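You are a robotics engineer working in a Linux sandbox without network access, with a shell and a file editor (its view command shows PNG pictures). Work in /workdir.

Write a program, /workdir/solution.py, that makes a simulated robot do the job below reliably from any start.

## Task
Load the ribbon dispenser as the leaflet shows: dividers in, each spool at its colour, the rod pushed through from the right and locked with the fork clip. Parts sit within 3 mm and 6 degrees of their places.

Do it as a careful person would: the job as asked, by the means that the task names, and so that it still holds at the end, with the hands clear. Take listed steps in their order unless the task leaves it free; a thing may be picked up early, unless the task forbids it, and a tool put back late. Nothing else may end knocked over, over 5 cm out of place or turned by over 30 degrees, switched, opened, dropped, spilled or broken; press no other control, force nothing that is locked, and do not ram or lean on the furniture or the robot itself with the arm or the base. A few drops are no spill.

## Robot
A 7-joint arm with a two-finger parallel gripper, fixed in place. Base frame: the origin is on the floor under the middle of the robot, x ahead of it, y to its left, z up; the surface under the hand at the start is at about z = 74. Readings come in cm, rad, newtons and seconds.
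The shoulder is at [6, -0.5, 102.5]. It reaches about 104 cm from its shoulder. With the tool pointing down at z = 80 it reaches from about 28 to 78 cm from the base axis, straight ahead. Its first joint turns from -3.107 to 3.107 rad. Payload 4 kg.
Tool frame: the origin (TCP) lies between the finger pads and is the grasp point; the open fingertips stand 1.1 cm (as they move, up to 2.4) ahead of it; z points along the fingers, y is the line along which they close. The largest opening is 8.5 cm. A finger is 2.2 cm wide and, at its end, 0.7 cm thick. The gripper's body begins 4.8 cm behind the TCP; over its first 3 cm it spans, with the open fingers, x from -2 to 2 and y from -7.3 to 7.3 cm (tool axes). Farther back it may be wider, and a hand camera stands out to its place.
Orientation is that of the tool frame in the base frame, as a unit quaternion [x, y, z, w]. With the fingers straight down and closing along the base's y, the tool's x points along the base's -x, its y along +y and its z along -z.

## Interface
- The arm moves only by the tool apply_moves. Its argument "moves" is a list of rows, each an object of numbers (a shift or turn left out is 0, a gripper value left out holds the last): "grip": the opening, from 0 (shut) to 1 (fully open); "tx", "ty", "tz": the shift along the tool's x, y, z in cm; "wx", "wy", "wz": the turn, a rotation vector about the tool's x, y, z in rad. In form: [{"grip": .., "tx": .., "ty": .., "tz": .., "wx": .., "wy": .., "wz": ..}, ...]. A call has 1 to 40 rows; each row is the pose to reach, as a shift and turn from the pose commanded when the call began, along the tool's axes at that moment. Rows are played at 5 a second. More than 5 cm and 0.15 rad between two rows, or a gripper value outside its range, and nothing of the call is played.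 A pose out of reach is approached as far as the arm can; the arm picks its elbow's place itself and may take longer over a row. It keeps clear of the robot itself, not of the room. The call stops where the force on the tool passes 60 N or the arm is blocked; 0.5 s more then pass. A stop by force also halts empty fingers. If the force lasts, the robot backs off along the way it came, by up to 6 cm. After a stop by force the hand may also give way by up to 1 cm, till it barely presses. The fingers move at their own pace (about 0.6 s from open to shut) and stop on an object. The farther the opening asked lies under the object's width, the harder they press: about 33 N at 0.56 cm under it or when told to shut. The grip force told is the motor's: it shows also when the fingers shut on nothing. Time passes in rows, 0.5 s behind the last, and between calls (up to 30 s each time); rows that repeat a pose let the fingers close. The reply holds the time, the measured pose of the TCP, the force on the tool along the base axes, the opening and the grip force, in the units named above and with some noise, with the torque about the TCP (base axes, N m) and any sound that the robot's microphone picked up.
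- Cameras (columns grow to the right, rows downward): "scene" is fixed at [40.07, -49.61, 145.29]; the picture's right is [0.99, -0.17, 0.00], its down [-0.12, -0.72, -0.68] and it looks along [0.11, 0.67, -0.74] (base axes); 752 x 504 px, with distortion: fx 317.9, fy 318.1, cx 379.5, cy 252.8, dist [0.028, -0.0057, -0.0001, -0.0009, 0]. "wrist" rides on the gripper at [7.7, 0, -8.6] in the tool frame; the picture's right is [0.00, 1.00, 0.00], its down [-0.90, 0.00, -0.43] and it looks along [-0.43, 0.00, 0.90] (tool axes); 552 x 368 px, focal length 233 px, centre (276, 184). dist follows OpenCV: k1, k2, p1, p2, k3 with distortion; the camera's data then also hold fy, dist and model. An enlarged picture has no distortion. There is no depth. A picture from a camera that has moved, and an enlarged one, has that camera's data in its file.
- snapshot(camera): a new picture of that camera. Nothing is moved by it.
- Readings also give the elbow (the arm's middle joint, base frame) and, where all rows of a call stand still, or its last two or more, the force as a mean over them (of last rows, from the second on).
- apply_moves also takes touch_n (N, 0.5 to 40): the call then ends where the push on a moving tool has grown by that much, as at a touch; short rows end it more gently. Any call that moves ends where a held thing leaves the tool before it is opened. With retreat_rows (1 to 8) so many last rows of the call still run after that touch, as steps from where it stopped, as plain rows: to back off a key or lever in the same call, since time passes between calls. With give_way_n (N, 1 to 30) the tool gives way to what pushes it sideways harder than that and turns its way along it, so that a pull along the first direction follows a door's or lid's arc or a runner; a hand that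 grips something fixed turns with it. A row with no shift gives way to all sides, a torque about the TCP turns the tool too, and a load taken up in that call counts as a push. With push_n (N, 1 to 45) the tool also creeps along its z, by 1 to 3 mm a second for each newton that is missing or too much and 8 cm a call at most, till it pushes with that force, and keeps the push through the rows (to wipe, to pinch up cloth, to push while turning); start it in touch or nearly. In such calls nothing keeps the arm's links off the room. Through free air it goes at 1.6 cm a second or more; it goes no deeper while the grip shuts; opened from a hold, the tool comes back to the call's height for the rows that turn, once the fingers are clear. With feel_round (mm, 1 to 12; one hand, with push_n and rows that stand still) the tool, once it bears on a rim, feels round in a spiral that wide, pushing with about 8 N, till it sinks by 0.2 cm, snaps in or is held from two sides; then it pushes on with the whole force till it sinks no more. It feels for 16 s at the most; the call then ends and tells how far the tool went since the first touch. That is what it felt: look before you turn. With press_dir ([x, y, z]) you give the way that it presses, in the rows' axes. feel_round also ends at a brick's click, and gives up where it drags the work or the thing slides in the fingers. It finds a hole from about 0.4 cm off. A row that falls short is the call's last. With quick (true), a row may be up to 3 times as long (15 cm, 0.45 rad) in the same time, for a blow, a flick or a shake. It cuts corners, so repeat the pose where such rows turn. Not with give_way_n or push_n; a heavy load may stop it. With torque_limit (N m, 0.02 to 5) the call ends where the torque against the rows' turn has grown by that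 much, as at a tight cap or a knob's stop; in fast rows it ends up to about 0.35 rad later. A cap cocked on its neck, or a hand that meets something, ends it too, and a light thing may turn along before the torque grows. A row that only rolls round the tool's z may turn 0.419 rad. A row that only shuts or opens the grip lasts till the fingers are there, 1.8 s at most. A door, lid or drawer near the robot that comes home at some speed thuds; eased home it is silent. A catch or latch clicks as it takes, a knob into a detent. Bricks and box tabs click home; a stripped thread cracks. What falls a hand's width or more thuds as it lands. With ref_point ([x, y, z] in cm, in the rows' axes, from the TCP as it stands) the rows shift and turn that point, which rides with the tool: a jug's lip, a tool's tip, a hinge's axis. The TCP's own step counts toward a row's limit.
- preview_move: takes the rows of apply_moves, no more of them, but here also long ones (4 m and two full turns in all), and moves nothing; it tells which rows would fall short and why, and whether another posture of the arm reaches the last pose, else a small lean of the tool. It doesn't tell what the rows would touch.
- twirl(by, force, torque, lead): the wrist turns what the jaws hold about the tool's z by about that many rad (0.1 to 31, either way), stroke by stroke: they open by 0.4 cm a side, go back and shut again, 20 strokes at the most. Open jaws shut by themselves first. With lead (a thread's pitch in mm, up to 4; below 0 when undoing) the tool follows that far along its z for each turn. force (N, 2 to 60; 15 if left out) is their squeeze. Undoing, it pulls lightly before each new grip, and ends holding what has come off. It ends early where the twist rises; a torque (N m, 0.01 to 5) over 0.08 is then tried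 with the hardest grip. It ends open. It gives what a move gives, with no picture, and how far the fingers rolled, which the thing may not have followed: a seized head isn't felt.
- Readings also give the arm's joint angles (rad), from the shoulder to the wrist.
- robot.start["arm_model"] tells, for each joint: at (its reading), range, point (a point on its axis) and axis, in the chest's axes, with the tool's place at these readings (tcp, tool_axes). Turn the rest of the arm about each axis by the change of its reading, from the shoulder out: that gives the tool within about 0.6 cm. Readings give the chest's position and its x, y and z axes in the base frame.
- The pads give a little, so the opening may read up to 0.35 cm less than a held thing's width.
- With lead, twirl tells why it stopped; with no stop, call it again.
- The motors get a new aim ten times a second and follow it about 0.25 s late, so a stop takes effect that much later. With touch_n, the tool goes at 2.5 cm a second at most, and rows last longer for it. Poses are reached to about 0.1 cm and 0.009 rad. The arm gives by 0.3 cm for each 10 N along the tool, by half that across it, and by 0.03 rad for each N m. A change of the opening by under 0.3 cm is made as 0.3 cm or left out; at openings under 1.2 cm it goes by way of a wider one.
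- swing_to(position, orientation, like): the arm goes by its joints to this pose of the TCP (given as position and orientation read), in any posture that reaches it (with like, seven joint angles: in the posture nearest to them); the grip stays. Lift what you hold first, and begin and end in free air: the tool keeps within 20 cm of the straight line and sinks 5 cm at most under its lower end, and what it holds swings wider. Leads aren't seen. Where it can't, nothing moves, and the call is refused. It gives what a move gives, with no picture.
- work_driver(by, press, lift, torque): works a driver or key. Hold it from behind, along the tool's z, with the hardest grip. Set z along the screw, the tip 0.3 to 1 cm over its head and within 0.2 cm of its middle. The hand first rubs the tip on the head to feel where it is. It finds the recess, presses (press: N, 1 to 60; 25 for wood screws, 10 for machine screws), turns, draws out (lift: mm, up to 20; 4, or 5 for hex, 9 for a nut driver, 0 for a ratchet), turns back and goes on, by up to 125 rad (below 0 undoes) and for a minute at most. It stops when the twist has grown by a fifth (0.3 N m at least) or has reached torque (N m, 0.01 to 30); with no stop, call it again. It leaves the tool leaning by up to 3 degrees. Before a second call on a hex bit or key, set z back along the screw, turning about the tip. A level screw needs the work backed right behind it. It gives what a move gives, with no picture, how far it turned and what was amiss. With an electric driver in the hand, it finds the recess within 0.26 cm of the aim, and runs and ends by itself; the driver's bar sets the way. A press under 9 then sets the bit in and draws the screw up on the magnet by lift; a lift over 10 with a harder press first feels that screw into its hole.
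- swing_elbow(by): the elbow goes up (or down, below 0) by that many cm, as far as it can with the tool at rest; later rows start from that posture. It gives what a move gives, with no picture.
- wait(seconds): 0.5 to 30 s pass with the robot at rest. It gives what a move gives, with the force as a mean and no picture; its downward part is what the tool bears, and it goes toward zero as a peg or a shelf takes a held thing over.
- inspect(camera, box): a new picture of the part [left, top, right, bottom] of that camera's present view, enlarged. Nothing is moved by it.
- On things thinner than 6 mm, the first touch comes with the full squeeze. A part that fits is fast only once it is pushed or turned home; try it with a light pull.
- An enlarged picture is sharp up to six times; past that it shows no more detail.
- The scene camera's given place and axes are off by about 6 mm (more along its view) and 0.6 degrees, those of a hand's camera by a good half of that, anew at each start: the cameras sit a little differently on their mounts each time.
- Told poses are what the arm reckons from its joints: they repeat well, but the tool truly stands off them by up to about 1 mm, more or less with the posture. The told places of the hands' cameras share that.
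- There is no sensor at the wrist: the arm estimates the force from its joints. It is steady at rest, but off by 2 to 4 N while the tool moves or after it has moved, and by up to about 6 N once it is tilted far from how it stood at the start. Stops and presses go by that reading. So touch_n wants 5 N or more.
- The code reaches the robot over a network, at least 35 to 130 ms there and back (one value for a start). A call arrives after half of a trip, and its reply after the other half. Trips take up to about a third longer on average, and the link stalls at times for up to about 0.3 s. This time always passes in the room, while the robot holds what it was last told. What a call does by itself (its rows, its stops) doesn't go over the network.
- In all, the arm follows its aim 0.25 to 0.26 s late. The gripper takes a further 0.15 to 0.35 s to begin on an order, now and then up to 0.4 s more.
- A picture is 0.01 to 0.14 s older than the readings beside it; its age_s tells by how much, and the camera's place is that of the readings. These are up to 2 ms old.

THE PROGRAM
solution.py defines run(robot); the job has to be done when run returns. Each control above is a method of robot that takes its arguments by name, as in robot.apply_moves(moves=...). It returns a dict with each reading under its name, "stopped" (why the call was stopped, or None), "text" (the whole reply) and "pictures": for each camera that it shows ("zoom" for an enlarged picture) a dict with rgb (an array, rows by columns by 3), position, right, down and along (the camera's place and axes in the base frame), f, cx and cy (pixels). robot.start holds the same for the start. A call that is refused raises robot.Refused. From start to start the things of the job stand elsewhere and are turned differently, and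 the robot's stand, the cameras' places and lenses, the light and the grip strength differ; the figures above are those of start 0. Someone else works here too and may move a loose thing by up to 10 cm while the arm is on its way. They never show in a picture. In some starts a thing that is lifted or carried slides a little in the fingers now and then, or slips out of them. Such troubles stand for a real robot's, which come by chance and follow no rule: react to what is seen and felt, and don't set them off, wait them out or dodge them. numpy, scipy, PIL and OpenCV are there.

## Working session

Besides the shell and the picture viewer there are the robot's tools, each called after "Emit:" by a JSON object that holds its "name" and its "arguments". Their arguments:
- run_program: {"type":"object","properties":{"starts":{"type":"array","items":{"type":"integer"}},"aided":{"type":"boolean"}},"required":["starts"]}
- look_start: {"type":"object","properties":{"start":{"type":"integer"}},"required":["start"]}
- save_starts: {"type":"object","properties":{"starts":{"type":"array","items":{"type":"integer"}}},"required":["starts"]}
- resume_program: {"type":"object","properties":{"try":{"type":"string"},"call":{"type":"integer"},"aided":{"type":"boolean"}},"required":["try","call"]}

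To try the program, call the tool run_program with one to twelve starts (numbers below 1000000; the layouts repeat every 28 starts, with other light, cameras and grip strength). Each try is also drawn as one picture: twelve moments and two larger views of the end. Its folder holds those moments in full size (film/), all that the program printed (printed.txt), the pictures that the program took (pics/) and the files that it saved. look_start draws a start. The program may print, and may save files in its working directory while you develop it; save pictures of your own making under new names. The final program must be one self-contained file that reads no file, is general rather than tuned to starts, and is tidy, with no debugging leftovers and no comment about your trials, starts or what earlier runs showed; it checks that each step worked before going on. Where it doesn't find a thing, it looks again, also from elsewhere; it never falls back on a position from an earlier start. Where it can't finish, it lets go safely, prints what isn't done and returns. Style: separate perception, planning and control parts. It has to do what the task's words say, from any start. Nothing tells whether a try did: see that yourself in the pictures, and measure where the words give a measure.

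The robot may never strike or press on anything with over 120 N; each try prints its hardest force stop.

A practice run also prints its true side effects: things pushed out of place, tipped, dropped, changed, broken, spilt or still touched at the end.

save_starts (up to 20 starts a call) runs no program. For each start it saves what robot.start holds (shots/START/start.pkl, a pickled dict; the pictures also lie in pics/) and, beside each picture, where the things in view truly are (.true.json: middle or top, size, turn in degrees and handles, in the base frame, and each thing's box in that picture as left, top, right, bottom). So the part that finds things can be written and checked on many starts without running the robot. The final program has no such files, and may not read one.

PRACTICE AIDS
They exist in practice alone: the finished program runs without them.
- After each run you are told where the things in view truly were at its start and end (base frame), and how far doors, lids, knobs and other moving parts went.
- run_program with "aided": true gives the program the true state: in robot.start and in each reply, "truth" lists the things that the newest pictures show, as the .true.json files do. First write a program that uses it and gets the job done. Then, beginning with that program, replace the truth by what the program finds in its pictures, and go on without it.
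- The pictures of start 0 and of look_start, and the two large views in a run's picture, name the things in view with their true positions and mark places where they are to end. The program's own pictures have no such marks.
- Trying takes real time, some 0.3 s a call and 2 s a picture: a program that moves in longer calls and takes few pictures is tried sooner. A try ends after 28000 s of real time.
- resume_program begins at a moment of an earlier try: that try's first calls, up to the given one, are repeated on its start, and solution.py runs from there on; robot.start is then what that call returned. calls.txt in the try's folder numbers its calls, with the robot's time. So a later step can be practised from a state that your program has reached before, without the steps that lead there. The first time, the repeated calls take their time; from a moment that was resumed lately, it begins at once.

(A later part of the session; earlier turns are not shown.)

View /workdir/pics/m0.png

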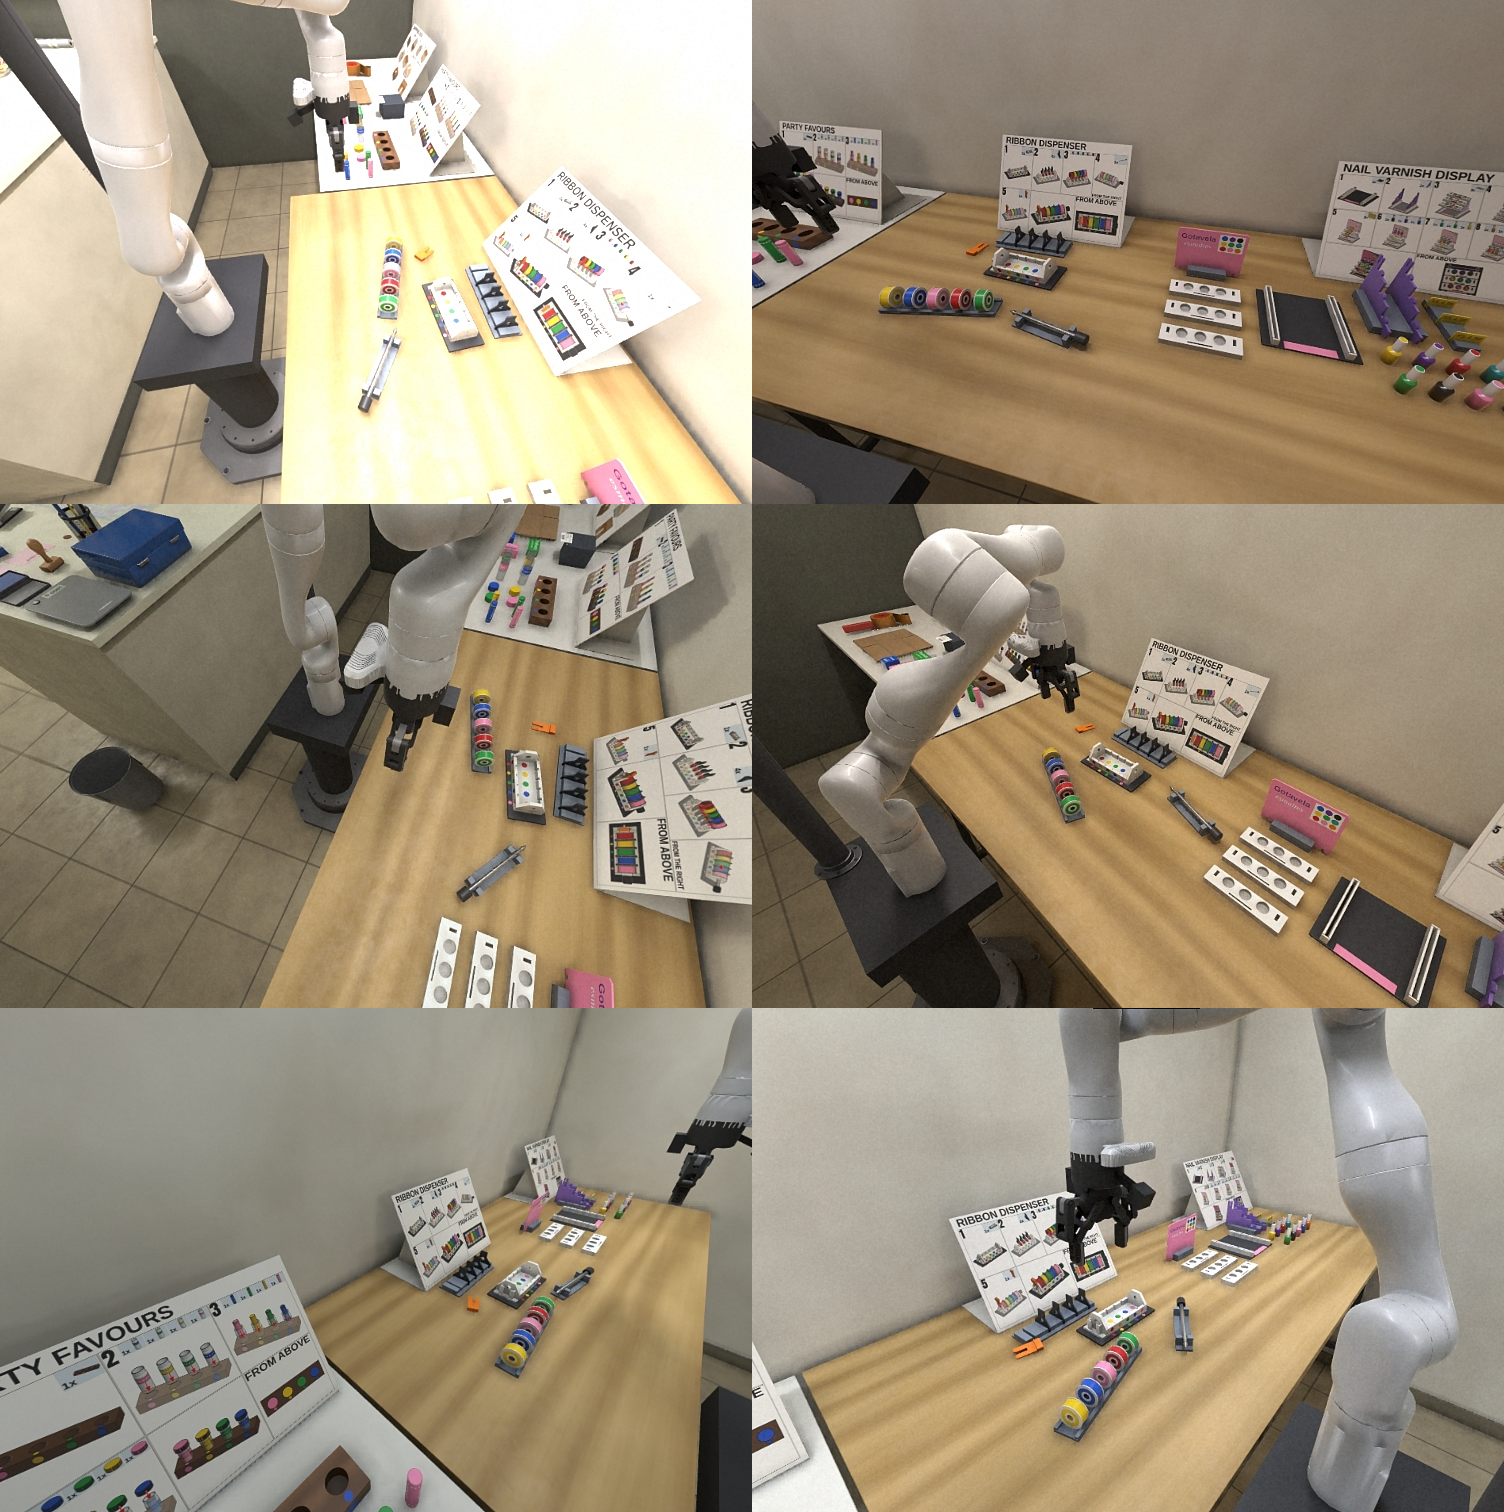

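```bash
cd /workdir; for k in dispenser "pink ribbon" "fork clip" "spindle rod" "divider rest" ; do echo; awk -v k="$k" '/^[0-9]/{s=$1} index($0,k){print s,$0}' all.txt; done; awk '/^[0-9]/{s=$1;n=0} /black divider/{n++; if(n==2)print s,$0}' all.txt; grep -vE "^[0-9]" all.txt | sed 's/\[.*//' | sort | uniq -c
```

```text
0      white ribbon dispenser [65.8, -8.4, 76.9] [20.5, 9.2, 5.9] -86.0 0 [74.0, 79.9]
1      white ribbon dispenser [61.6, -5.9, 76.9] [20.5, 9.2, 5.9] -94.0 0 [74.0, 79.9]
2      white ribbon dispenser [66.2, -7.5, 76.9] [20.5, 9.2, 5.9] -80.0 0 [74.0, 79.9]
3      white ribbon dispenser [59.9, -4.8, 76.9] [20.5, 9.2, 5.9] -86.0 0 [74.0, 79.9]
4      white ribbon dispenser [59.8, -17.5, 76.9] [20.5, 9.2, 5.9] -93.0 0 [74.0, 79.9]
5      white ribbon dispenser [61.6, -8.4, 76.9] [20.5, 9.2, 5.9] -90.0 0 [74.0, 79.9]
6      white ribbon dispenser [62.6, 1.5, 76.9] [20.5, 9.2, 5.9] -95.0 0 [74.0, 79.9]
7      white ribbon dispenser [66.8, -1.9, 76.9] [20.5, 9.2, 5.9] -97.0 0 [74.0, 79.9]
8      white ribbon dispenser [66.5, 2.3, 76.9] [20.5, 9.2, 5.9] -97.0 0 [74.0, 79.9]
9      white ribbon dispenser [61.4, -7.3, 76.9] [20.5, 9.2, 5.9] -78.0 0 [74.0, 79.9]
10      white ribbon dispenser [60.9, -8.4, 76.9] [20.5, 9.2, 5.9] -91.0 0 [74.0, 79.9]
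11      white ribbon dispenser [60.5, -10.2, 76.9] [20.5, 9.2, 5.9] -88.0 0 [74.0, 79.9]
12      white ribbon dispenser [60.4, -14.4, 76.9] [20.5, 9.2, 5.9] 91.0 0 [74.0, 79.9]
13      white ribbon dispenser [60.6, 1.9, 76.9] [20.5, 9.2, 5.9] -92.0 0 [74.0, 79.9]
14      white ribbon dispenser [63.2, -9.2, 76.9] [20.5, 9.2, 5.9] -90.0 0 [74.0, 79.9]
15      white ribbon dispenser [60.1, 4.6, 76.9] [20.5, 9.2, 5.9] -85.0 0 [74.0, 79.9]
16      white ribbon dispenser [61.5, -4.1, 76.9] [20.5, 9.2, 5.9] -95.0 0 [74.0, 79.9]
17      white ribbon dispenser [60.0, 13.2, 76.9] [20.5, 9.2, 5.9] -94.0 0 [74.0, 79.9]
18      white ribbon dispenser [59.2, 23.1, 76.9] [20.5, 9.2, 5.9] -89.0 0 [74.0, 79.9]
19      white ribbon dispenser [61.8, 3.7, 76.9] [20.5, 9.2, 5.9] -96.0 0 [74.0, 79.9]
20      white ribbon dispenser [64.4, -8.9, 76.9] [20.5, 9.2, 5.9] -89.0 0 [74.0, 79.9]
21      white ribbon dispenser [61.6, -6.4, 76.9] [20.5, 9.2, 5.9] 102.0 0 [74.0, 79.9]
22      white ribbon dispenser [62.4, -17.3, 76.9] [20.5, 9.2, 5.9] -98.0 0 [74.0, 79.9]
23      white ribbon dispenser [62.9, 16.7, 76.9] [20.5, 9.2, 5.9] -85.0 0 [74.0, 79.9]
24      white ribbon dispenser [61.4, -2.4, 76.9] [20.5, 9.2, 5.9] -98.0 0 [74.0, 79.9]
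25      white ribbon dispenser [59.5, 12.8, 76.9] [20.5, 9.2, 5.9] 93.0 0 [74.0, 79.9]
26      white ribbon dispenser [62.4, 10.1, 76.9] [20.5, 9.2, 5.9] -85.0 0 [74.0, 79.9]
27      white ribbon dispenser [64.9, 5.2, 76.9] [20.5, 9.2, 5.9] -96.0 0 [74.0, 79.9]

0      pink ribbon spool [52.8, 5.8, 77.1] [4.9, 4.9, 2.2] 164.0 90 [74.6, 79.5]
1      pink ribbon spool [45.3, 6.7, 77.1] [4.9, 4.9, 2.2] -169.0 90 [74.6, 79.5]
2      pink ribbon spool [52.1, 5.6, 77.1] [4.9, 4.9, 2.2] -168.0 90 [74.6, 79.5]
3      pink ribbon spool [44.2, 0.6, 77.1] [4.9, 4.9, 2.2] 157.0 90 [74.6, 79.5]
4      pink ribbon spool [49.9, 1.2, 77.1] [4.9, 4.9, 2.2] -177.0 90 [74.6, 79.5]
5      pink ribbon spool [47.9, 9.9, 77.1] [4.9, 4.9, 2.2] -164.0 90 [74.6, 79.5]
6      pink ribbon spool [46.9, 13.9, 77.1] [4.9, 4.9, 2.2] -172.0 90 [74.6, 79.5]
7      pink ribbon spool [52.1, 9.9, 77.1] [4.9, 4.9, 2.2] 179.0 90 [74.6, 79.5]
8      pink ribbon spool [47.6, 11.3, 77.1] [4.9, 4.9, 2.2] 148.0 90 [74.6, 79.5]
9      pink ribbon spool [46.1, 5.2, 77.1] [4.9, 4.9, 2.2] -163.0 90 [74.6, 79.5]
10      pink ribbon spool [48.9, 0.5, 77.1] [4.9, 4.9, 2.2] 175.0 90 [74.6, 79.5]
11      pink ribbon spool [42.8, -12.1, 77.1] [4.9, 4.9, 2.2] 180.0 90 [74.6, 79.5]
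12      pink ribbon spool [48.8, -9.9, 77.1] [4.9, 4.9, 2.2] 172.0 90 [74.6, 79.5]
13      pink ribbon spool [48.1, 16.8, 77.1] [4.9, 4.9, 2.2] -178.0 90 [74.6, 79.5]
14      pink ribbon spool [49.3, -5.2, 77.1] [4.9, 4.9, 2.2] 161.0 90 [74.6, 79.5]
15      pink ribbon spool [44.2, 10.6, 77.1] [4.9, 4.9, 2.2] 173.0 90 [74.6, 79.5]
16      pink ribbon spool [45.2, 5.8, 77.1] [4.9, 4.9, 2.2] -177.0 90 [74.6, 79.5]
17      pink ribbon spool [45.9, 25.2, 77.1] [4.9, 4.9, 2.2] -159.0 90 [74.6, 79.5]
18      pink ribbon spool [42.1, 29.1, 77.1] [4.9, 4.9, 2.2] -178.0 90 [74.6, 79.5]
19      pink ribbon spool [43.7, 8.6, 77.1] [4.9, 4.9, 2.2] 166.0 90 [74.6, 79.5]
20      pink ribbon spool [50.3, -2.0, 77.1] [4.9, 4.9, 2.2] -164.0 90 [74.6, 79.5]
21      pink ribbon spool [44.6, 0.2, 77.1] [4.9, 4.9, 2.2] -178.0 90 [74.6, 79.5]
22      pink ribbon spool [45.6, -3.7, 77.1] [4.9, 4.9, 2.2] 155.0 90 [74.6, 79.5]
23      pink ribbon spool [46.7, 27.7, 77.1] [4.9, 4.9, 2.2] 154.0 90 [74.6, 79.5]
24      pink ribbon spool [44.8, 6.2, 77.1] [4.9, 4.9, 2.2] -170.0 90 [74.6, 79.5]
25      pink ribbon spool [45.3, 21.6, 77.1] [4.9, 4.9, 2.2] 162.0 90 [74.6, 79.5]
26      pink ribbon spool [44.1, 12.7, 77.1] [4.9, 4.9, 2.2] -173.0 90 [74.6, 79.5]
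27      pink ribbon spool [49.2, 13.6, 77.1] [4.9, 4.9, 2.2] -160.0 90 [74.6, 79.5]

0      orange fork clip [64.7, 13.1, 74.5] [1.2, 3.0, 6.4] -145.0 85 [73.6, 75.3]
1      orange fork clip [67.7, 13.4, 74.5] [1.2, 3.0, 6.4] 175.0 85 [73.6, 75.3]
2      orange fork clip [69.7, 13.4, 74.5] [1.2, 3.0, 6.4] 0.0 85 [73.6, 75.3]
3      orange fork clip [67.4, 17.8, 74.5] [1.2, 3.0, 6.4] 167.0 85 [73.6, 75.3]
4      orange fork clip [65.5, -0.8, 74.5] [1.2, 3.0, 6.4] 115.0 85 [73.6, 75.3]
5      orange fork clip [68.6, 13.9, 74.8] [1.2, 3.0, 6.4] -36.0 85 [73.6, 76.0]
6      orange fork clip [56.7, 19.2, 74.5] [1.2, 3.0, 6.4] -87.0 85 [73.6, 75.3]
7      orange fork clip [65.3, 15.3, 74.5] [1.2, 3.0, 6.4] -24.0 85 [73.6, 75.3]
8      orange fork clip [62.6, 19.1, 74.5] [1.2, 3.0, 6.4] -85.0 85 [73.6, 75.3]
9      orange fork clip [67.3, 17.6, 74.5] [1.2, 3.0, 6.4] -89.0 85 [73.6, 75.3]
10      orange fork clip [65.2, 14.9, 74.5] [1.2, 3.0, 6.4] -8.0 85 [73.6, 75.3]
11      orange fork clip [62.0, 6.5, 74.5] [1.2, 3.0, 6.4] -112.0 85 [73.6, 75.3]
12      orange fork clip [69.2, 10.2, 74.5] [1.2, 3.0, 6.4] -62.0 85 [73.6, 75.3]
13      orange fork clip [72.4, 27.7, 74.5] [1.2, 3.0, 6.4] -155.0 85 [73.6, 75.3]
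14      orange fork clip [69.6, 10.3, 74.5] [1.2, 3.0, 6.4] -159.0 85 [73.6, 75.3]
15      orange fork clip [57.7, 20.3, 74.5] [1.2, 3.0, 6.4] -23.0 85 [73.6, 75.3]
16      orange fork clip [57.4, 16.1, 74.5] [1.2, 3.0, 6.4] 48.0 85 [73.6, 75.3]
17      orange fork clip [62.7, 34.5, 74.5] [1.2, 3.0, 6.4] -121.0 85 [73.6, 75.3]
18      orange fork clip [55.4, 41.8, 74.5] [1.2, 3.0, 6.4] 58.0 85 [73.6, 75.3]
19      orange fork clip [68.0, 20.3, 74.5] [1.2, 3.0, 6.4] 170.0 85 [73.6, 75.3]
20      orange fork clip [72.8, 4.3, 74.7] [1.2, 3.0, 6.4] -104.0 92 [74.0, 75.4]
21      orange fork clip [64.1, 9.0, 74.5] [1.2, 3.0, 6.4] 153.0 85 [73.6, 75.3]
22      orange fork clip [63.0, 3.3, 74.5] [1.2, 3.0, 6.4] 156.0 85 [73.6, 75.3]
23      orange fork clip [63.1, 35.5, 74.5] [1.2, 3.0, 6.4] -27.0 85 [73.6, 75.3]
24      orange fork clip [64.3, 17.0, 74.5] [1.2, 3.0, 6.4] 7.0 85 [73.6, 75.3]
25      orange fork clip [69.1, 36.0, 74.5] [1.2, 3.0, 6.4] -102.0 85 [73.6, 75.3]
26      orange fork clip [72.8, 21.6, 75.4] [1.2, 3.0, 6.4] -30.0 105 [74.0, 76.8]
27      orange fork clip [72.7, 15.8, 74.7] [1.2, 3.0, 6.4] -3.0 85 [73.6, 75.9]

0      spindle rod [45.3, -20.0, 76.5] [2.4, 2.4, 20.2] -32.0 90 [75.1, 77.8]
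1      spindle rod [44.5, -21.1, 76.5] [2.4, 2.4, 20.2] -10.0 90 [75.1, 77.8]
2      spindle rod [61.4, -32.5, 76.5] [2.4, 2.4, 20.2] -37.0 90 [75.1, 77.8]
3      spindle rod [61.0, -32.5, 76.5] [2.4, 2.4, 20.2] -15.0 90 [75.1, 77.8]
4      spindle rod [48.0, -29.5, 76.5] [2.4, 2.4, 20.2] -11.0 90 [75.1, 77.8]
5      spindle rod [46.9, -17.0, 76.5] [2.4, 2.4, 20.2] 38.0 90 [75.1, 77.8]
6      spindle rod [50.2, -20.2, 76.5] [2.4, 2.4, 20.2] 22.0 90 [75.1, 77.8]
7      spindle rod [49.1, -15.5, 76.5] [2.4, 2.4, 20.2] 7.0 90 [75.1, 77.8]
8      spindle rod [48.9, -12.9, 76.5] [2.4, 2.4, 20.2] -30.0 90 [75.1, 77.8]
9      spindle rod [53.3, -30.5, 76.5] [2.4, 2.4, 20.2] -27.0 90 [75.1, 77.8]
10      spindle rod [44.5, -24.7, 76.5] [2.4, 2.4, 20.2] 26.0 90 [75.1, 77.8]
11      spindle rod [56.5, -34.8, 76.5] [2.4, 2.4, 20.2] -28.0 90 [75.1, 77.8]
12      spindle rod [46.9, -36.7, 76.5] [2.4, 2.4, 20.2] -27.0 90 [75.1, 77.8]
13      spindle rod [48.6, -11.0, 76.5] [2.4, 2.4, 20.2] -5.0 90 [75.1, 77.8]
14      spindle rod [58.5, -32.3, 76.5] [2.4, 2.4, 20.2] -29.0 90 [75.1, 77.8]
15      spindle rod [52.4, -21.1, 76.5] [2.4, 2.4, 20.2] -14.0 90 [75.1, 77.8]
16      spindle rod [50.4, -30.2, 76.5] [2.4, 2.4, 20.2] 25.0 90 [75.1, 77.8]
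17      spindle rod [47.0, -2.9, 76.5] [2.4, 2.4, 20.2] 7.0 90 [75.1, 77.8]
18      spindle rod [52.4, 0.8, 76.5] [2.4, 2.4, 20.2] 36.0 90 [75.1, 77.8]
19      spindle rod [58.8, -21.1, 76.5] [2.4, 2.4, 20.2] 14.0 90 [75.1, 77.8]
20      spindle rod [63.9, -31.8, 76.5] [2.4, 2.4, 20.2] -35.0 90 [75.1, 77.8]
21      spindle rod [54.7, -30.0, 76.5] [2.4, 2.4, 20.2] -9.0 90 [75.1, 77.8]
22      spindle rod [60.2, -39.5, 76.5] [2.4, 2.4, 20.2] 27.0 90 [75.1, 77.8]
23      spindle rod [47.6, 1.8, 76.5] [2.4, 2.4, 20.2] 12.0 90 [75.1, 77.8]
24      spindle rod [59.8, -33.0, 76.5] [2.4, 2.4, 20.2] -23.0 90 [75.1, 77.8]
25      spindle rod [49.8, -9.3, 76.5] [2.4, 2.4, 20.2] 7.0 90 [75.1, 77.8]
26      spindle rod [53.1, -13.8, 76.5] [2.4, 2.4, 20.2] -16.0 90 [75.1, 77.8]
27      spindle rod [45.1, -12.6, 76.5] [2.4, 2.4, 20.2] -18.0 90 [75.1, 77.8]

3      divider rest [73.5, -3.8, 74.9] [22.4, 7.2, 1.8] -90.0 0 [74.0, 75.8]
5      divider rest [73.0, 2.2, 74.9] [22.4, 7.2, 1.8] -88.0 0 [74.0, 75.8]
6      divider rest [73.6, 8.0, 74.9] [22.4, 7.2, 1.8] -90.0 0 [74.0, 75.8]
11      divider rest [73.6, -7.0, 74.9] [22.4, 7.2, 1.8] -90.0 0 [74.0, 75.8]
13      divider rest [71.9, 8.4, 74.9] [22.4, 7.2, 1.8] -91.0 0 [74.0, 75.8]
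15      divider rest [71.1, 5.8, 74.9] [22.4, 7.2, 1.8] -90.0 0 [74.0, 75.8]
17      divider rest [72.4, 11.5, 74.9] [22.4, 7.2, 1.8] -94.0 0 [74.0, 75.8]
21      divider rest [73.6, -2.0, 74.9] [22.4, 7.2, 1.8] -90.0 0 [74.0, 75.8]
25      divider rest [70.9, 14.4, 74.9] [22.4, 7.2, 1.8] -88.0 0 [74.0, 75.8]
26      divider rest [73.6, 8.0, 74.9] [22.4, 7.2, 1.8] -90.0 0 [74.0, 75.8]
27      divider rest [78.0, 4.9, 74.9] [22.4, 7.2, 1.8] -93.0 0 [74.0, 75.8]
0      black divider [78.0, -6.0, 77.3] [0.4, 5.9, 5.4] -92.0 0 [74.6, 80.0]
1      black divider [73.6, -2.0, 77.3] [0.4, 5.9, 5.4] -90.0 0 [74.6, 80.0]
2      black divider [78.0, -2.4, 77.3] [0.4, 5.9, 5.4] -91.0 0 [74.6, 80.0]
3      black divider [73.5, -3.8, 77.3] [0.4, 5.9, 5.4] -90.0 0 [74.6, 80.0]
4      black divider [73.6, -12.0, 77.3] [0.4, 5.9, 5.4] -90.0 0 [74.6, 80.0]
5      black divider [73.0, 2.2, 77.3] [0.4, 5.9, 5.4] -88.0 0 [74.6, 80.0]
6      black divider [73.6, 8.0, 77.3] [0.4, 5.9, 5.4] -90.0 0 [74.6, 80.0]
7      black divider [78.6, 3.0, 77.3] [0.4, 5.9, 5.4] -90.0 0 [74.6, 80.0]
8      black divider [78.6, 4.1, 77.3] [0.4, 5.9, 5.4] -86.0 0 [74.6, 80.0]
9      black divider [73.6, -2.0, 77.3] [0.4, 5.9, 5.4] -90.0 0 [74.6, 80.0]
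10      black divider [71.5, -9.4, 77.3] [0.4, 5.9, 5.4] -92.0 0 [74.6, 80.0]
11      black divider [73.6, -7.0, 77.3] [0.4, 5.9, 5.4] -90.0 0 [74.6, 80.0]
12      black divider [72.8, -13.0, 77.3] [0.4, 5.9, 5.4] -86.0 0 [74.6, 80.0]
13      black divider [71.9, 8.4, 77.3] [0.4, 5.9, 5.4] -91.0 0 [74.6, 80.0]
14      black divider [73.5, -8.2, 77.3] [0.4, 5.9, 5.4] -90.0 0 [74.6, 80.0]
15      black divider [71.1, 5.8, 77.3] [0.4, 5.9, 5.4] -90.0 0 [74.6, 80.0]
16      black divider [73.6, -2.0, 77.3] [0.4, 5.9, 5.4] -90.0 0 [74.6, 80.0]
17      black divider [72.4, 11.5, 77.3] [0.4, 5.9, 5.4] -94.0 0 [74.6, 80.0]
18      black divider [72.4, 21.3, 77.3] [0.4, 5.9, 5.4] -90.0 0 [74.6, 80.0]
19      black divider [73.6, 3.0, 77.3] [0.4, 5.9, 5.4] -90.0 0 [74.6, 80.0]
20      black divider [75.8, -9.5, 77.3] [0.4, 5.9, 5.4] -92.0 0 [74.6, 80.0]
21      black divider [73.6, -2.0, 77.3] [0.4, 5.9, 5.4] -90.0 0 [74.6, 80.0]
22      black divider [73.6, -12.0, 77.3] [0.4, 5.9, 5.4] -90.0 0 [74.6, 80.0]
23      black divider [73.6, 18.0, 77.3] [0.4, 5.9, 5.4] -90.0 0 [74.6, 80.0]
24      black divider [73.6, -2.0, 77.3] [0.4, 5.9, 5.4] -90.0 0 [74.6, 80.0]
25      black divider [70.9, 14.4, 77.3] [0.4, 5.9, 5.4] -88.0 0 [74.6, 80.0]
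26      black divider [73.6, 8.0, 77.3] [0.4, 5.9, 5.4] -90.0 0 [74.6, 80.0]
27      black divider [78.0, 4.9, 77.3] [0.4, 5.9, 5.4] -93.0 0 [74.6, 80.0]
    112      black divider 
     28      blue ribbon spool 
      1      blue sweet roll 
     11      divider rest 
     28      green ribbon spool 
      1      leaflet 
     28      orange fork clip 
     28      pink ribbon spool 
      1      pink sweet roll 
     28      red ribbon spool 
     21      rod rest 
     28      spindle rod 
     24      spool rest 
     28      white ribbon dispenser 
      6      white shelf bar 
     28      yellow ribbon spool 
      1      yellow sweet roll 
```

Emit:
{"name": "look_start", "arguments": {"start": 1}}

```text
time: 0.0
position: [38.39, 17.04, 99.96]
orientation: [0.0, 1.0, 0.0, 0.0]
force: [0.0, 0.0, 0.0]
moment: [0.0, 0.0, 0.0]
width: 8.52
gripper_force: 0.1
joint angles: [-0.068, 0.255, -0.684, 1.787, 0.175, 1.162, 2.471]
elbow: [16.09, -1.4, 143.31]
chest position: [-0.01, -0.01, 102.5]
chest axes: [[1.0, -0.0002, 0.0], [0.0002, 1.0, 0.0], [0.0, 0.0, 1.0]]
pictures: runs/003_start1/pics/000_scene.png, runs/003_start1/pics/000_wrist.png
```

View /workdir/runs/003_start1/pics/000_scene.png

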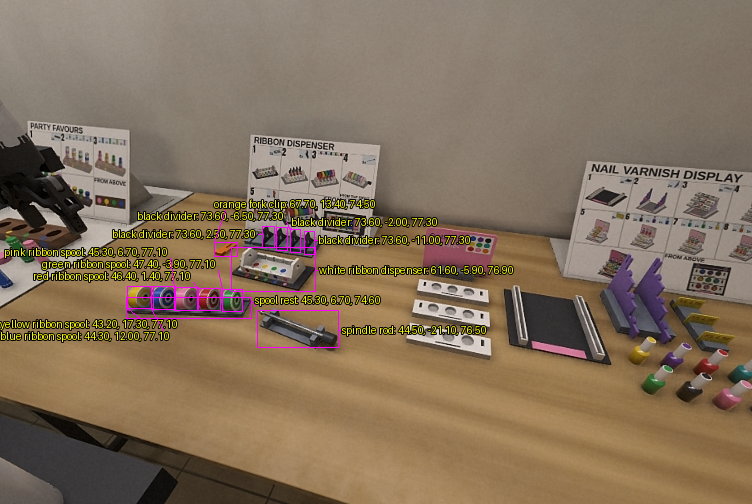

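```bash
cd /workdir; cat > solution.py <<'EOF'
import numpy as np, cv2, pickle
from scipy.spatial.transform import Rotation as Rot

def Rdown(yaw=0.0, pitch=0.0):
    R0=np.array([[-1,0,0],[0,1,0],[0,0,-1.]])
    return Rot.from_euler('z',yaw,degrees=True).as_matrix()@Rot.from_euler('y',pitch,degrees=True).as_matrix()@R0

class Arm:
    def __init__(s,robot):
        s.r=robot; s.p=np.array(robot.start['position']); s.R=Rot.from_quat(robot.start['orientation']).as_matrix()
    def go(s,p,R,**kw):
        p=np.array(p,float)
        d=s.R.T@(p-s.p); w=Rot.from_matrix(s.R.T@R).as_rotvec()
        n=int(max(np.linalg.norm(d)/4,np.linalg.norm(w)/0.14))+1
        rows=[dict(tx=d[0]*k/n,ty=d[1]*k/n,tz=d[2]*k/n,wx=w[0]*k/n,wy=w[1]*k/n,wz=w[2]*k/n) for k in range(1,n+1)]
        o=s.r.apply_moves(moves=rows+[rows[-1]],**kw); s.p=p; s.R=R
        print(o['text']); print(list(o['pictures']))
        return o
def run(robot):
    a=Arm(robot)
    T={t['name']:t for t in robot.start['truth']} if isinstance(robot.start['truth'],list) else None
    print(robot.start['truth'])
    D=np.array(T['white ribbon dispenser']['centre'])
    a.go([D[0]+2,D[1],100],Rdown(0,-30))
    o=robot.snapshot(camera='wrist'); print(o['text'])
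    for box in ([180,60,372,188],[180,120,372,248],[100,80,292,208],[260,80,452,208]):
        o=robot.inspect(camera='wrist',box=box); print(o['text']); print({k:(v if k!='rgb' else v.shape) for k,v in o['pictures']['zoom'].items()})
    a.go([D[0]+2,D[1],90],Rdown(0,0))
    o=robot.snapshot(camera='wrist')
    o=robot.inspect(camera='wrist',box=[130,50,422,245])
    a.go([D[0]+8,D[1],92],Rdown(0,20))
    o=robot.snapshot(camera='wrist')
    o=robot.inspect(camera='wrist',box=[130,50,422,245])
EOF
```

```text
(no output)
```

Emit:
{"name": "run_program", "arguments": {"starts": [1], "aided": true}}

```text
start 1: the program ran to its end; ended at 7 s after 12 calls; force stops 0; side effects: none; picture: runs/004_start1/film.png
truly, at the start (base frame, cm): white ribbon dispenser middle [61.6, -5.9, 76.9], turned -94.0 degrees; red ribbon spool middle [46.4, 1.4, 77.1], turned -169.0 degrees; yellow ribbon spool middle [43.2, 17.3, 77.1], turned -169.0 degrees; green ribbon spool middle [47.4, -3.9, 77.1], turned -169.0 degrees; blue ribbon spool middle [44.3, 12.0, 77.1], turned -169.0 degrees; pink ribbon spool middle [45.3, 6.7, 77.1], turned -169.0 degrees; black divider middle [73.6, 2.5, 77.3], turned -90.0 degrees; black divider middle [73.6, -2.0, 77.3], turned -90.0 degrees; black divider middle [73.6, -6.5, 77.3], turned -90.0 degrees; black divider middle [73.6, -11.0, 77.3], turned -90.0 degrees; orange fork clip middle [67.7, 13.4, 74.5], turned 175.0 degrees; spindle rod middle [44.5, -21.1, 76.5], turned -10.0 degrees; spool rest middle [45.3, 6.7, 74.6], turned -79.0 degrees
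truly, at the end (base frame, cm): white ribbon dispenser middle [61.6, -5.9, 76.9], turned -94.0 degrees; red ribbon spool middle [46.4, 1.4, 77.1], turned -169.0 degrees; yellow ribbon spool middle [43.2, 17.3, 77.1], turned -169.0 degrees; green ribbon spool middle [47.4, -3.9, 77.1], turned -169.0 degrees; blue ribbon spool middle [44.3, 12.0, 77.1], turned -169.0 degrees; pink ribbon spool middle [45.3, 6.7, 77.1], turned -169.0 degrees; black divider middle [73.6, 2.5, 77.3], turned -90.0 degrees; black divider middle [73.6, -2.0, 77.3], turned -90.0 degrees; black divider middle [73.6, -6.5, 77.3], turned -90.0 degrees; black divider middle [73.6, -11.0, 77.3], turned -90.0 degrees; orange fork clip middle [67.7, 13.4, 74.5], turned 175.0 degrees; spindle rod middle [44.5, -21.1, 76.5], turned -10.0 degrees; divider rest middle [73.6, -2.0, 74.9], turned -90.0 degrees; leaflet middle [88.2, -7.0, 87.3], turned -90.0 degrees; spool rest middle [45.3, 6.7, 74.6], turned -79.0 degrees; rod rest middle [44.7, -20.1, 75.4], turned -100.0 degrees
3]
width: 8.52
gripper_force: 0.1
joint angles: [-0.637, 0.461, -0.716, 1.684, 0.475, 0.611, 2.871]
elbow: [20.29, -11.5, 140.41]
joints allow a turn about the tool's z of: [6.283, -0.698]
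chest position: [-0.01, -0.01, 102.5]
chest axes: [[1.0, -0.0001, 0.0], [0.0001, 1.0, 0.0], [0.0, 0.0, 1.0]]
[]
taken
2.88 times; it has an f, cx and cy of its own
{'position': array([ 52.55,  -6.01, 103.65]), 'right': array([-0.0012,  1.    ,  0.003 ]), 'down': array([ 0.569 , -0.0017,  0.8223]), 'along': array([ 0.8223,  0.0026, -0.569 ]), 'f': 670.5, 'cx': 276.0, 'cy': 356.5, 'age_s': 0.034, 'rgb': (368, 552, 3)}
2.88 times; it has an f, cx and cy of its own
{'position': array([ 52.55,  -6.  , 103.65]), 'right': array([-0.0012,  1.    ,  0.0028]), 'down': array([ 0.5689, -0.0016,  0.8223]), 'along': array([ 0.8223,  0.0025, -0.5689]), 'f': 670.5, 'cx': 276.0, 'cy': 184.0, 'age_s': 0.02, 'rgb': (368, 552, 3)}
2.88 times; it has an f, cx and cy of its own
{'position': array([ 52.55,  -6.  , 103.65]), 'right': array([-0.0011,  1.    ,  0.0028]), 'down': array([ 0.5689, -0.0016,  0.8223]), 'along': array([ 0.8223,  0.0025, -0.5689]), 'f': 670.5, 'cx': 506.0, 'cy': 299.0, 'age_s': 0.04, 'rgb': (368, 552, 3)}
2.88 times; it has an f, cx and cy of its own
{'position': array([ 52.54,  -5.99, 103.65]), 'right': array([-0.0011,  1.    ,  0.0028]), 'down': array([ 0.5689, -0.0016,  0.8224]), 'along': array([ 0.8224,  0.0025, -0.5689]), 'f': 670.5, 'cx': 46.0, 'cy': 299.0, 'age_s': 0.037, 'rgb': (368, 552, 3)}
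time: 4.8
position: [63.64, -5.83, 89.95]
orientation: [-0.001, 1.0, -0.002, 0.001]
force: [1.0, -0.2, 2.9]
moment: [0.16, 0.12, 0.02]
width: 8.52
gripper_force: 0.2
joint angles: [-0.394, 0.843, -0.618, 1.194, 0.478, 1.243, 2.932]
elbow: [34.51, -12.61, 130.71]
joints allow a turn about the tool's z of: [6.283, -0.349]
chest position: [-0.01, -0.01, 102.5]
chest axes: [[1.0, 0.0, 0.0], [0.0, 1.0, 0.0], [0.0, 0.0, 1.0]]
[]
time: 6.8
position: [67.82, -5.88, 91.46]
orientation: [-0.001, 0.993, -0.001, -0.121]
force: [0.9, -0.9, 2.4]
moment: [0.24, 0.09, -0.12]
width: 8.52
gripper_force: 0.1
joint angles: [-0.209, 1.213, -0.888, 0.38, 0.801, 1.918, 3.054]
elbow: [44.19, -8.9, 117.71]
out of reach, approached as far as the arm can: row 3 (row 3: joint 7 at its end (1 is at the shoulder); short by 1.9 cm and 0.105 rad)
joints allow a turn about the tool's z of: [6.283, 0.0]
chest position: [-0.01, -0.01, 102.5]
chest axes: [[1.0, 0.0, 0.0], [0.0, 1.0, 0.0], [0.0, 0.0, 1.0]]
[]
```

```bash
cd /workdir/runs/004_start1; ls . pics film; head -c 2500 printed.txt; cat calls.txt
```

```text
.:
calls.txt
film
film.png
pics
printed.txt
solution.py

film:
00_0s.png
01_0s.png
02_0s.png
03_5s.png
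04_5s.png
05_5s.png
06_5s.png
07_5s.png
08_5s.png
09_7s.png
10_7s.png
11_7s.png

pics:
000_scene.json
000_scene.png
000_wrist.json
000_wrist.png
002_wrist.json
002_wrist.png
003_zoom.json
003_zoom.png
004_zoom.json
004_zoom.png
005_zoom.json
005_zoom.png
006_zoom.json
006_zoom.png
008_wrist.json
008_wrist.png
009_zoom.json
009_zoom.png
012_wrist.json
012_wrist.png
013_zoom.json
013_zoom.png
[{'name': 'white ribbon dispenser', 'centre': [61.6, -5.9, 76.9], 'size': [20.5, 9.2, 5.9], 'yaw': -94.0, 'tilt': 0, 'foot_top_z': [74.0, 79.9]}, {'name': 'red ribbon spool', 'centre': [46.4, 1.4, 77.1], 'size': [4.9, 4.9, 2.2], 'yaw': -169.0, 'tilt': 90, 'foot_top_z': [74.6, 79.5]}, {'name': 'yellow ribbon spool', 'centre': [43.2, 17.3, 77.1], 'size': [4.9, 4.9, 2.2], 'yaw': -169.0, 'tilt': 90, 'foot_top_z': [74.6, 79.5]}, {'name': 'green ribbon spool', 'centre': [47.4, -3.9, 77.1], 'size': [4.9, 4.9, 2.2], 'yaw': -169.0, 'tilt': 90, 'foot_top_z': [74.6, 79.5]}, {'name': 'blue ribbon spool', 'centre': [44.3, 12.0, 77.1], 'size': [4.9, 4.9, 2.2], 'yaw': -169.0, 'tilt': 90, 'foot_top_z': [74.6, 79.5]}, {'name': 'pink ribbon spool', 'centre': [45.3, 6.7, 77.1], 'size': [4.9, 4.9, 2.2], 'yaw': -169.0, 'tilt': 90, 'foot_top_z': [74.6, 79.5]}, {'name': 'black divider', 'centre': [73.6, 2.5, 77.3], 'size': [0.4, 5.9, 5.4], 'yaw': -90.0, 'tilt': 0, 'foot_top_z': [74.6, 80.0]}, {'name': 'black divider', 'centre': [73.6, -2.0, 77.3], 'size': [0.4, 5.9, 5.4], 'yaw': -90.0, 'tilt': 0, 'foot_top_z': [74.6, 80.0]}, {'name': 'black divider', 'centre': [73.6, -6.5, 77.3], 'size': [0.4, 5.9, 5.4], 'yaw': -90.0, 'tilt': 0, 'foot_top_z': [74.6, 80.0]}, {'name': 'black divider', 'centre': [73.6, -11.0, 77.3], 'size': [0.4, 5.9, 5.4], 'yaw': -90.0, 'tilt': 0, 'foot_top_z': [74.6, 80.0]}, {'name': 'orange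 fork clip', 'centre': [67.7, 13.4, 74.5], 'size': [1.2, 3.0, 6.4], 'yaw': 175.0, 'tilt': 85, 'foot_top_z': [73.6, 75.3]}, {'name': 'spindle rod', 'centre': [44.5, -21.1, 76.5], 'size': [2.4, 2.4, 20.2], 'yaw': -10.0, 'tilt': 90, 'foot_top_z': [75.1, 77.8]}, {'name': 'spool rest', 'centre': [45.3, 6.7, 74.6], 'size': [27.0, 5.2, 1.2], 'yaw': -79.0, 'tilt': 0, 'foot_top_z': [74.0, 75.2]}]
time: 2.6
position: [63.61, -5.96, 100.04]
orientation: [0.001, 0.966, 0.001, 0.258]
force: [-0.3, 1.5, -1.0]
moment: [-0.15, 0.05, -0.03]
width: 8.52
gripper_force: 0.1
joint angles: [-0.637, 0.461, -0.716, 1.684, 0.475, 0.611, 2.871]
elbow: [20.29, -11.5, 140.41]
joints allow a turn about the tool's z of: [6.283, -0.698]
chest position: [-0.01, -0.01, 102.5]
chest axes: [[1.0, -0.0001, 0.0], [0.0001, 1.0, 0.0], [0.0, 0.0, 1.0]]
[]
taken
2.88 times; it has an f, cx and cy of its own
{'position': array([ 52.55,  -6.01, 103.65]), 'right': array([-0.0012,  1.    ,  0.003 ]), 'down': array([ 0.569 , -0.0017,  0.8223]), 'along': array([ 0.8223,  0.0026, -0.569 ]), 'f': 670.5, 'cx': 276.0, 'cy': 351 2.6 s apply_moves
2 2.7 s snapshot
3 2.8 s inspect
4 2.9 s inspect
5 3.0 s inspect
6 3.2 s inspect
7 4.8 s apply_moves
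8 4.9 s snapshot
9 5.0 s inspect
10 6.8 s apply_moves
11 6.9 s snapshot
12 7.0 s inspect
```

View /workdir/runs/004_start1/film.png

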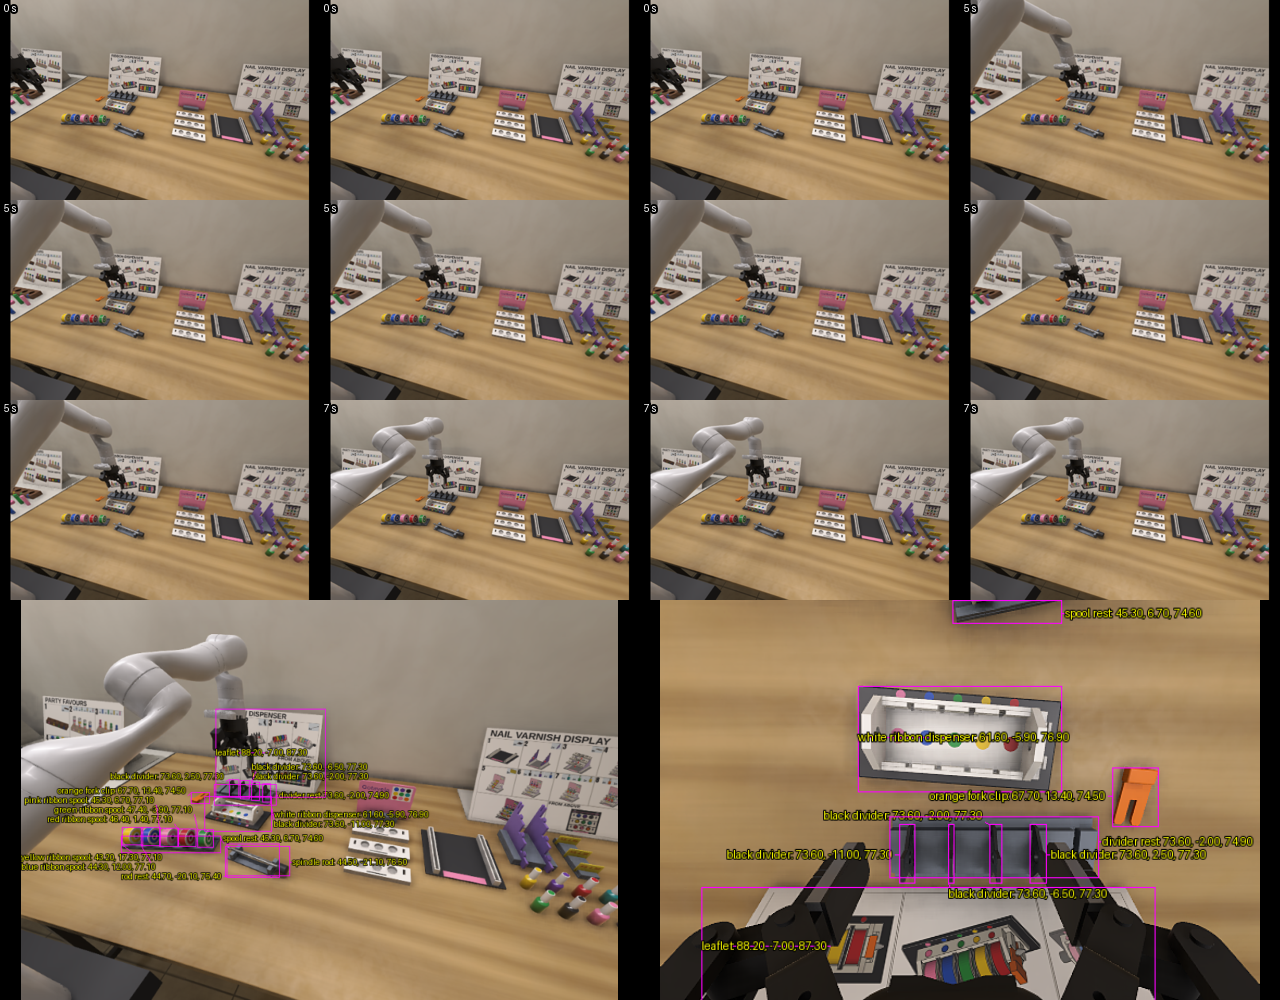

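```bash
cd /workdir; cat > mont.py <<'EOF'
import sys,cv2,numpy as np
def mont(files,out,cols=2,rot=False,scale=1.0):
    ims=[cv2.imread(f) if isinstance(f,str) else f for f in files]
    if rot: ims=[cv2.rotate(i,cv2.ROTATE_180) for i in ims]
    h=max(i.shape[0] for i in ims); w=max(i.shape[1] for i in ims)
    ims=[cv2.copyMakeBorder(i,0,h-i.shape[0],0,w-i.shape[1],cv2.BORDER_CONSTANT) for i in ims]
    while len(ims)%cols: ims.append(np.zeros_like(ims[0]))
    m=np.vstack([np.hstack(ims[i:i+cols]) for i in range(0,len(ims),cols)])
    if scale!=1: m=cv2.resize(m,None,fx=scale,fy=scale,interpolation=cv2.INTER_CUBIC if scale>1 else cv2.INTER_AREA)
    cv2.imwrite(out,m)
if __name__=='__main__':
    a=sys.argv
    mont(a[5:],a[1],int(a[2]),a[3]=='r',float(a[4]))
EOF
python3 mont.py pics/a.png 3 r 1 runs/004_start1/pics/00[2-9]*.png runs/004_start1/pics/01*.png
```

```text
(no output)
```

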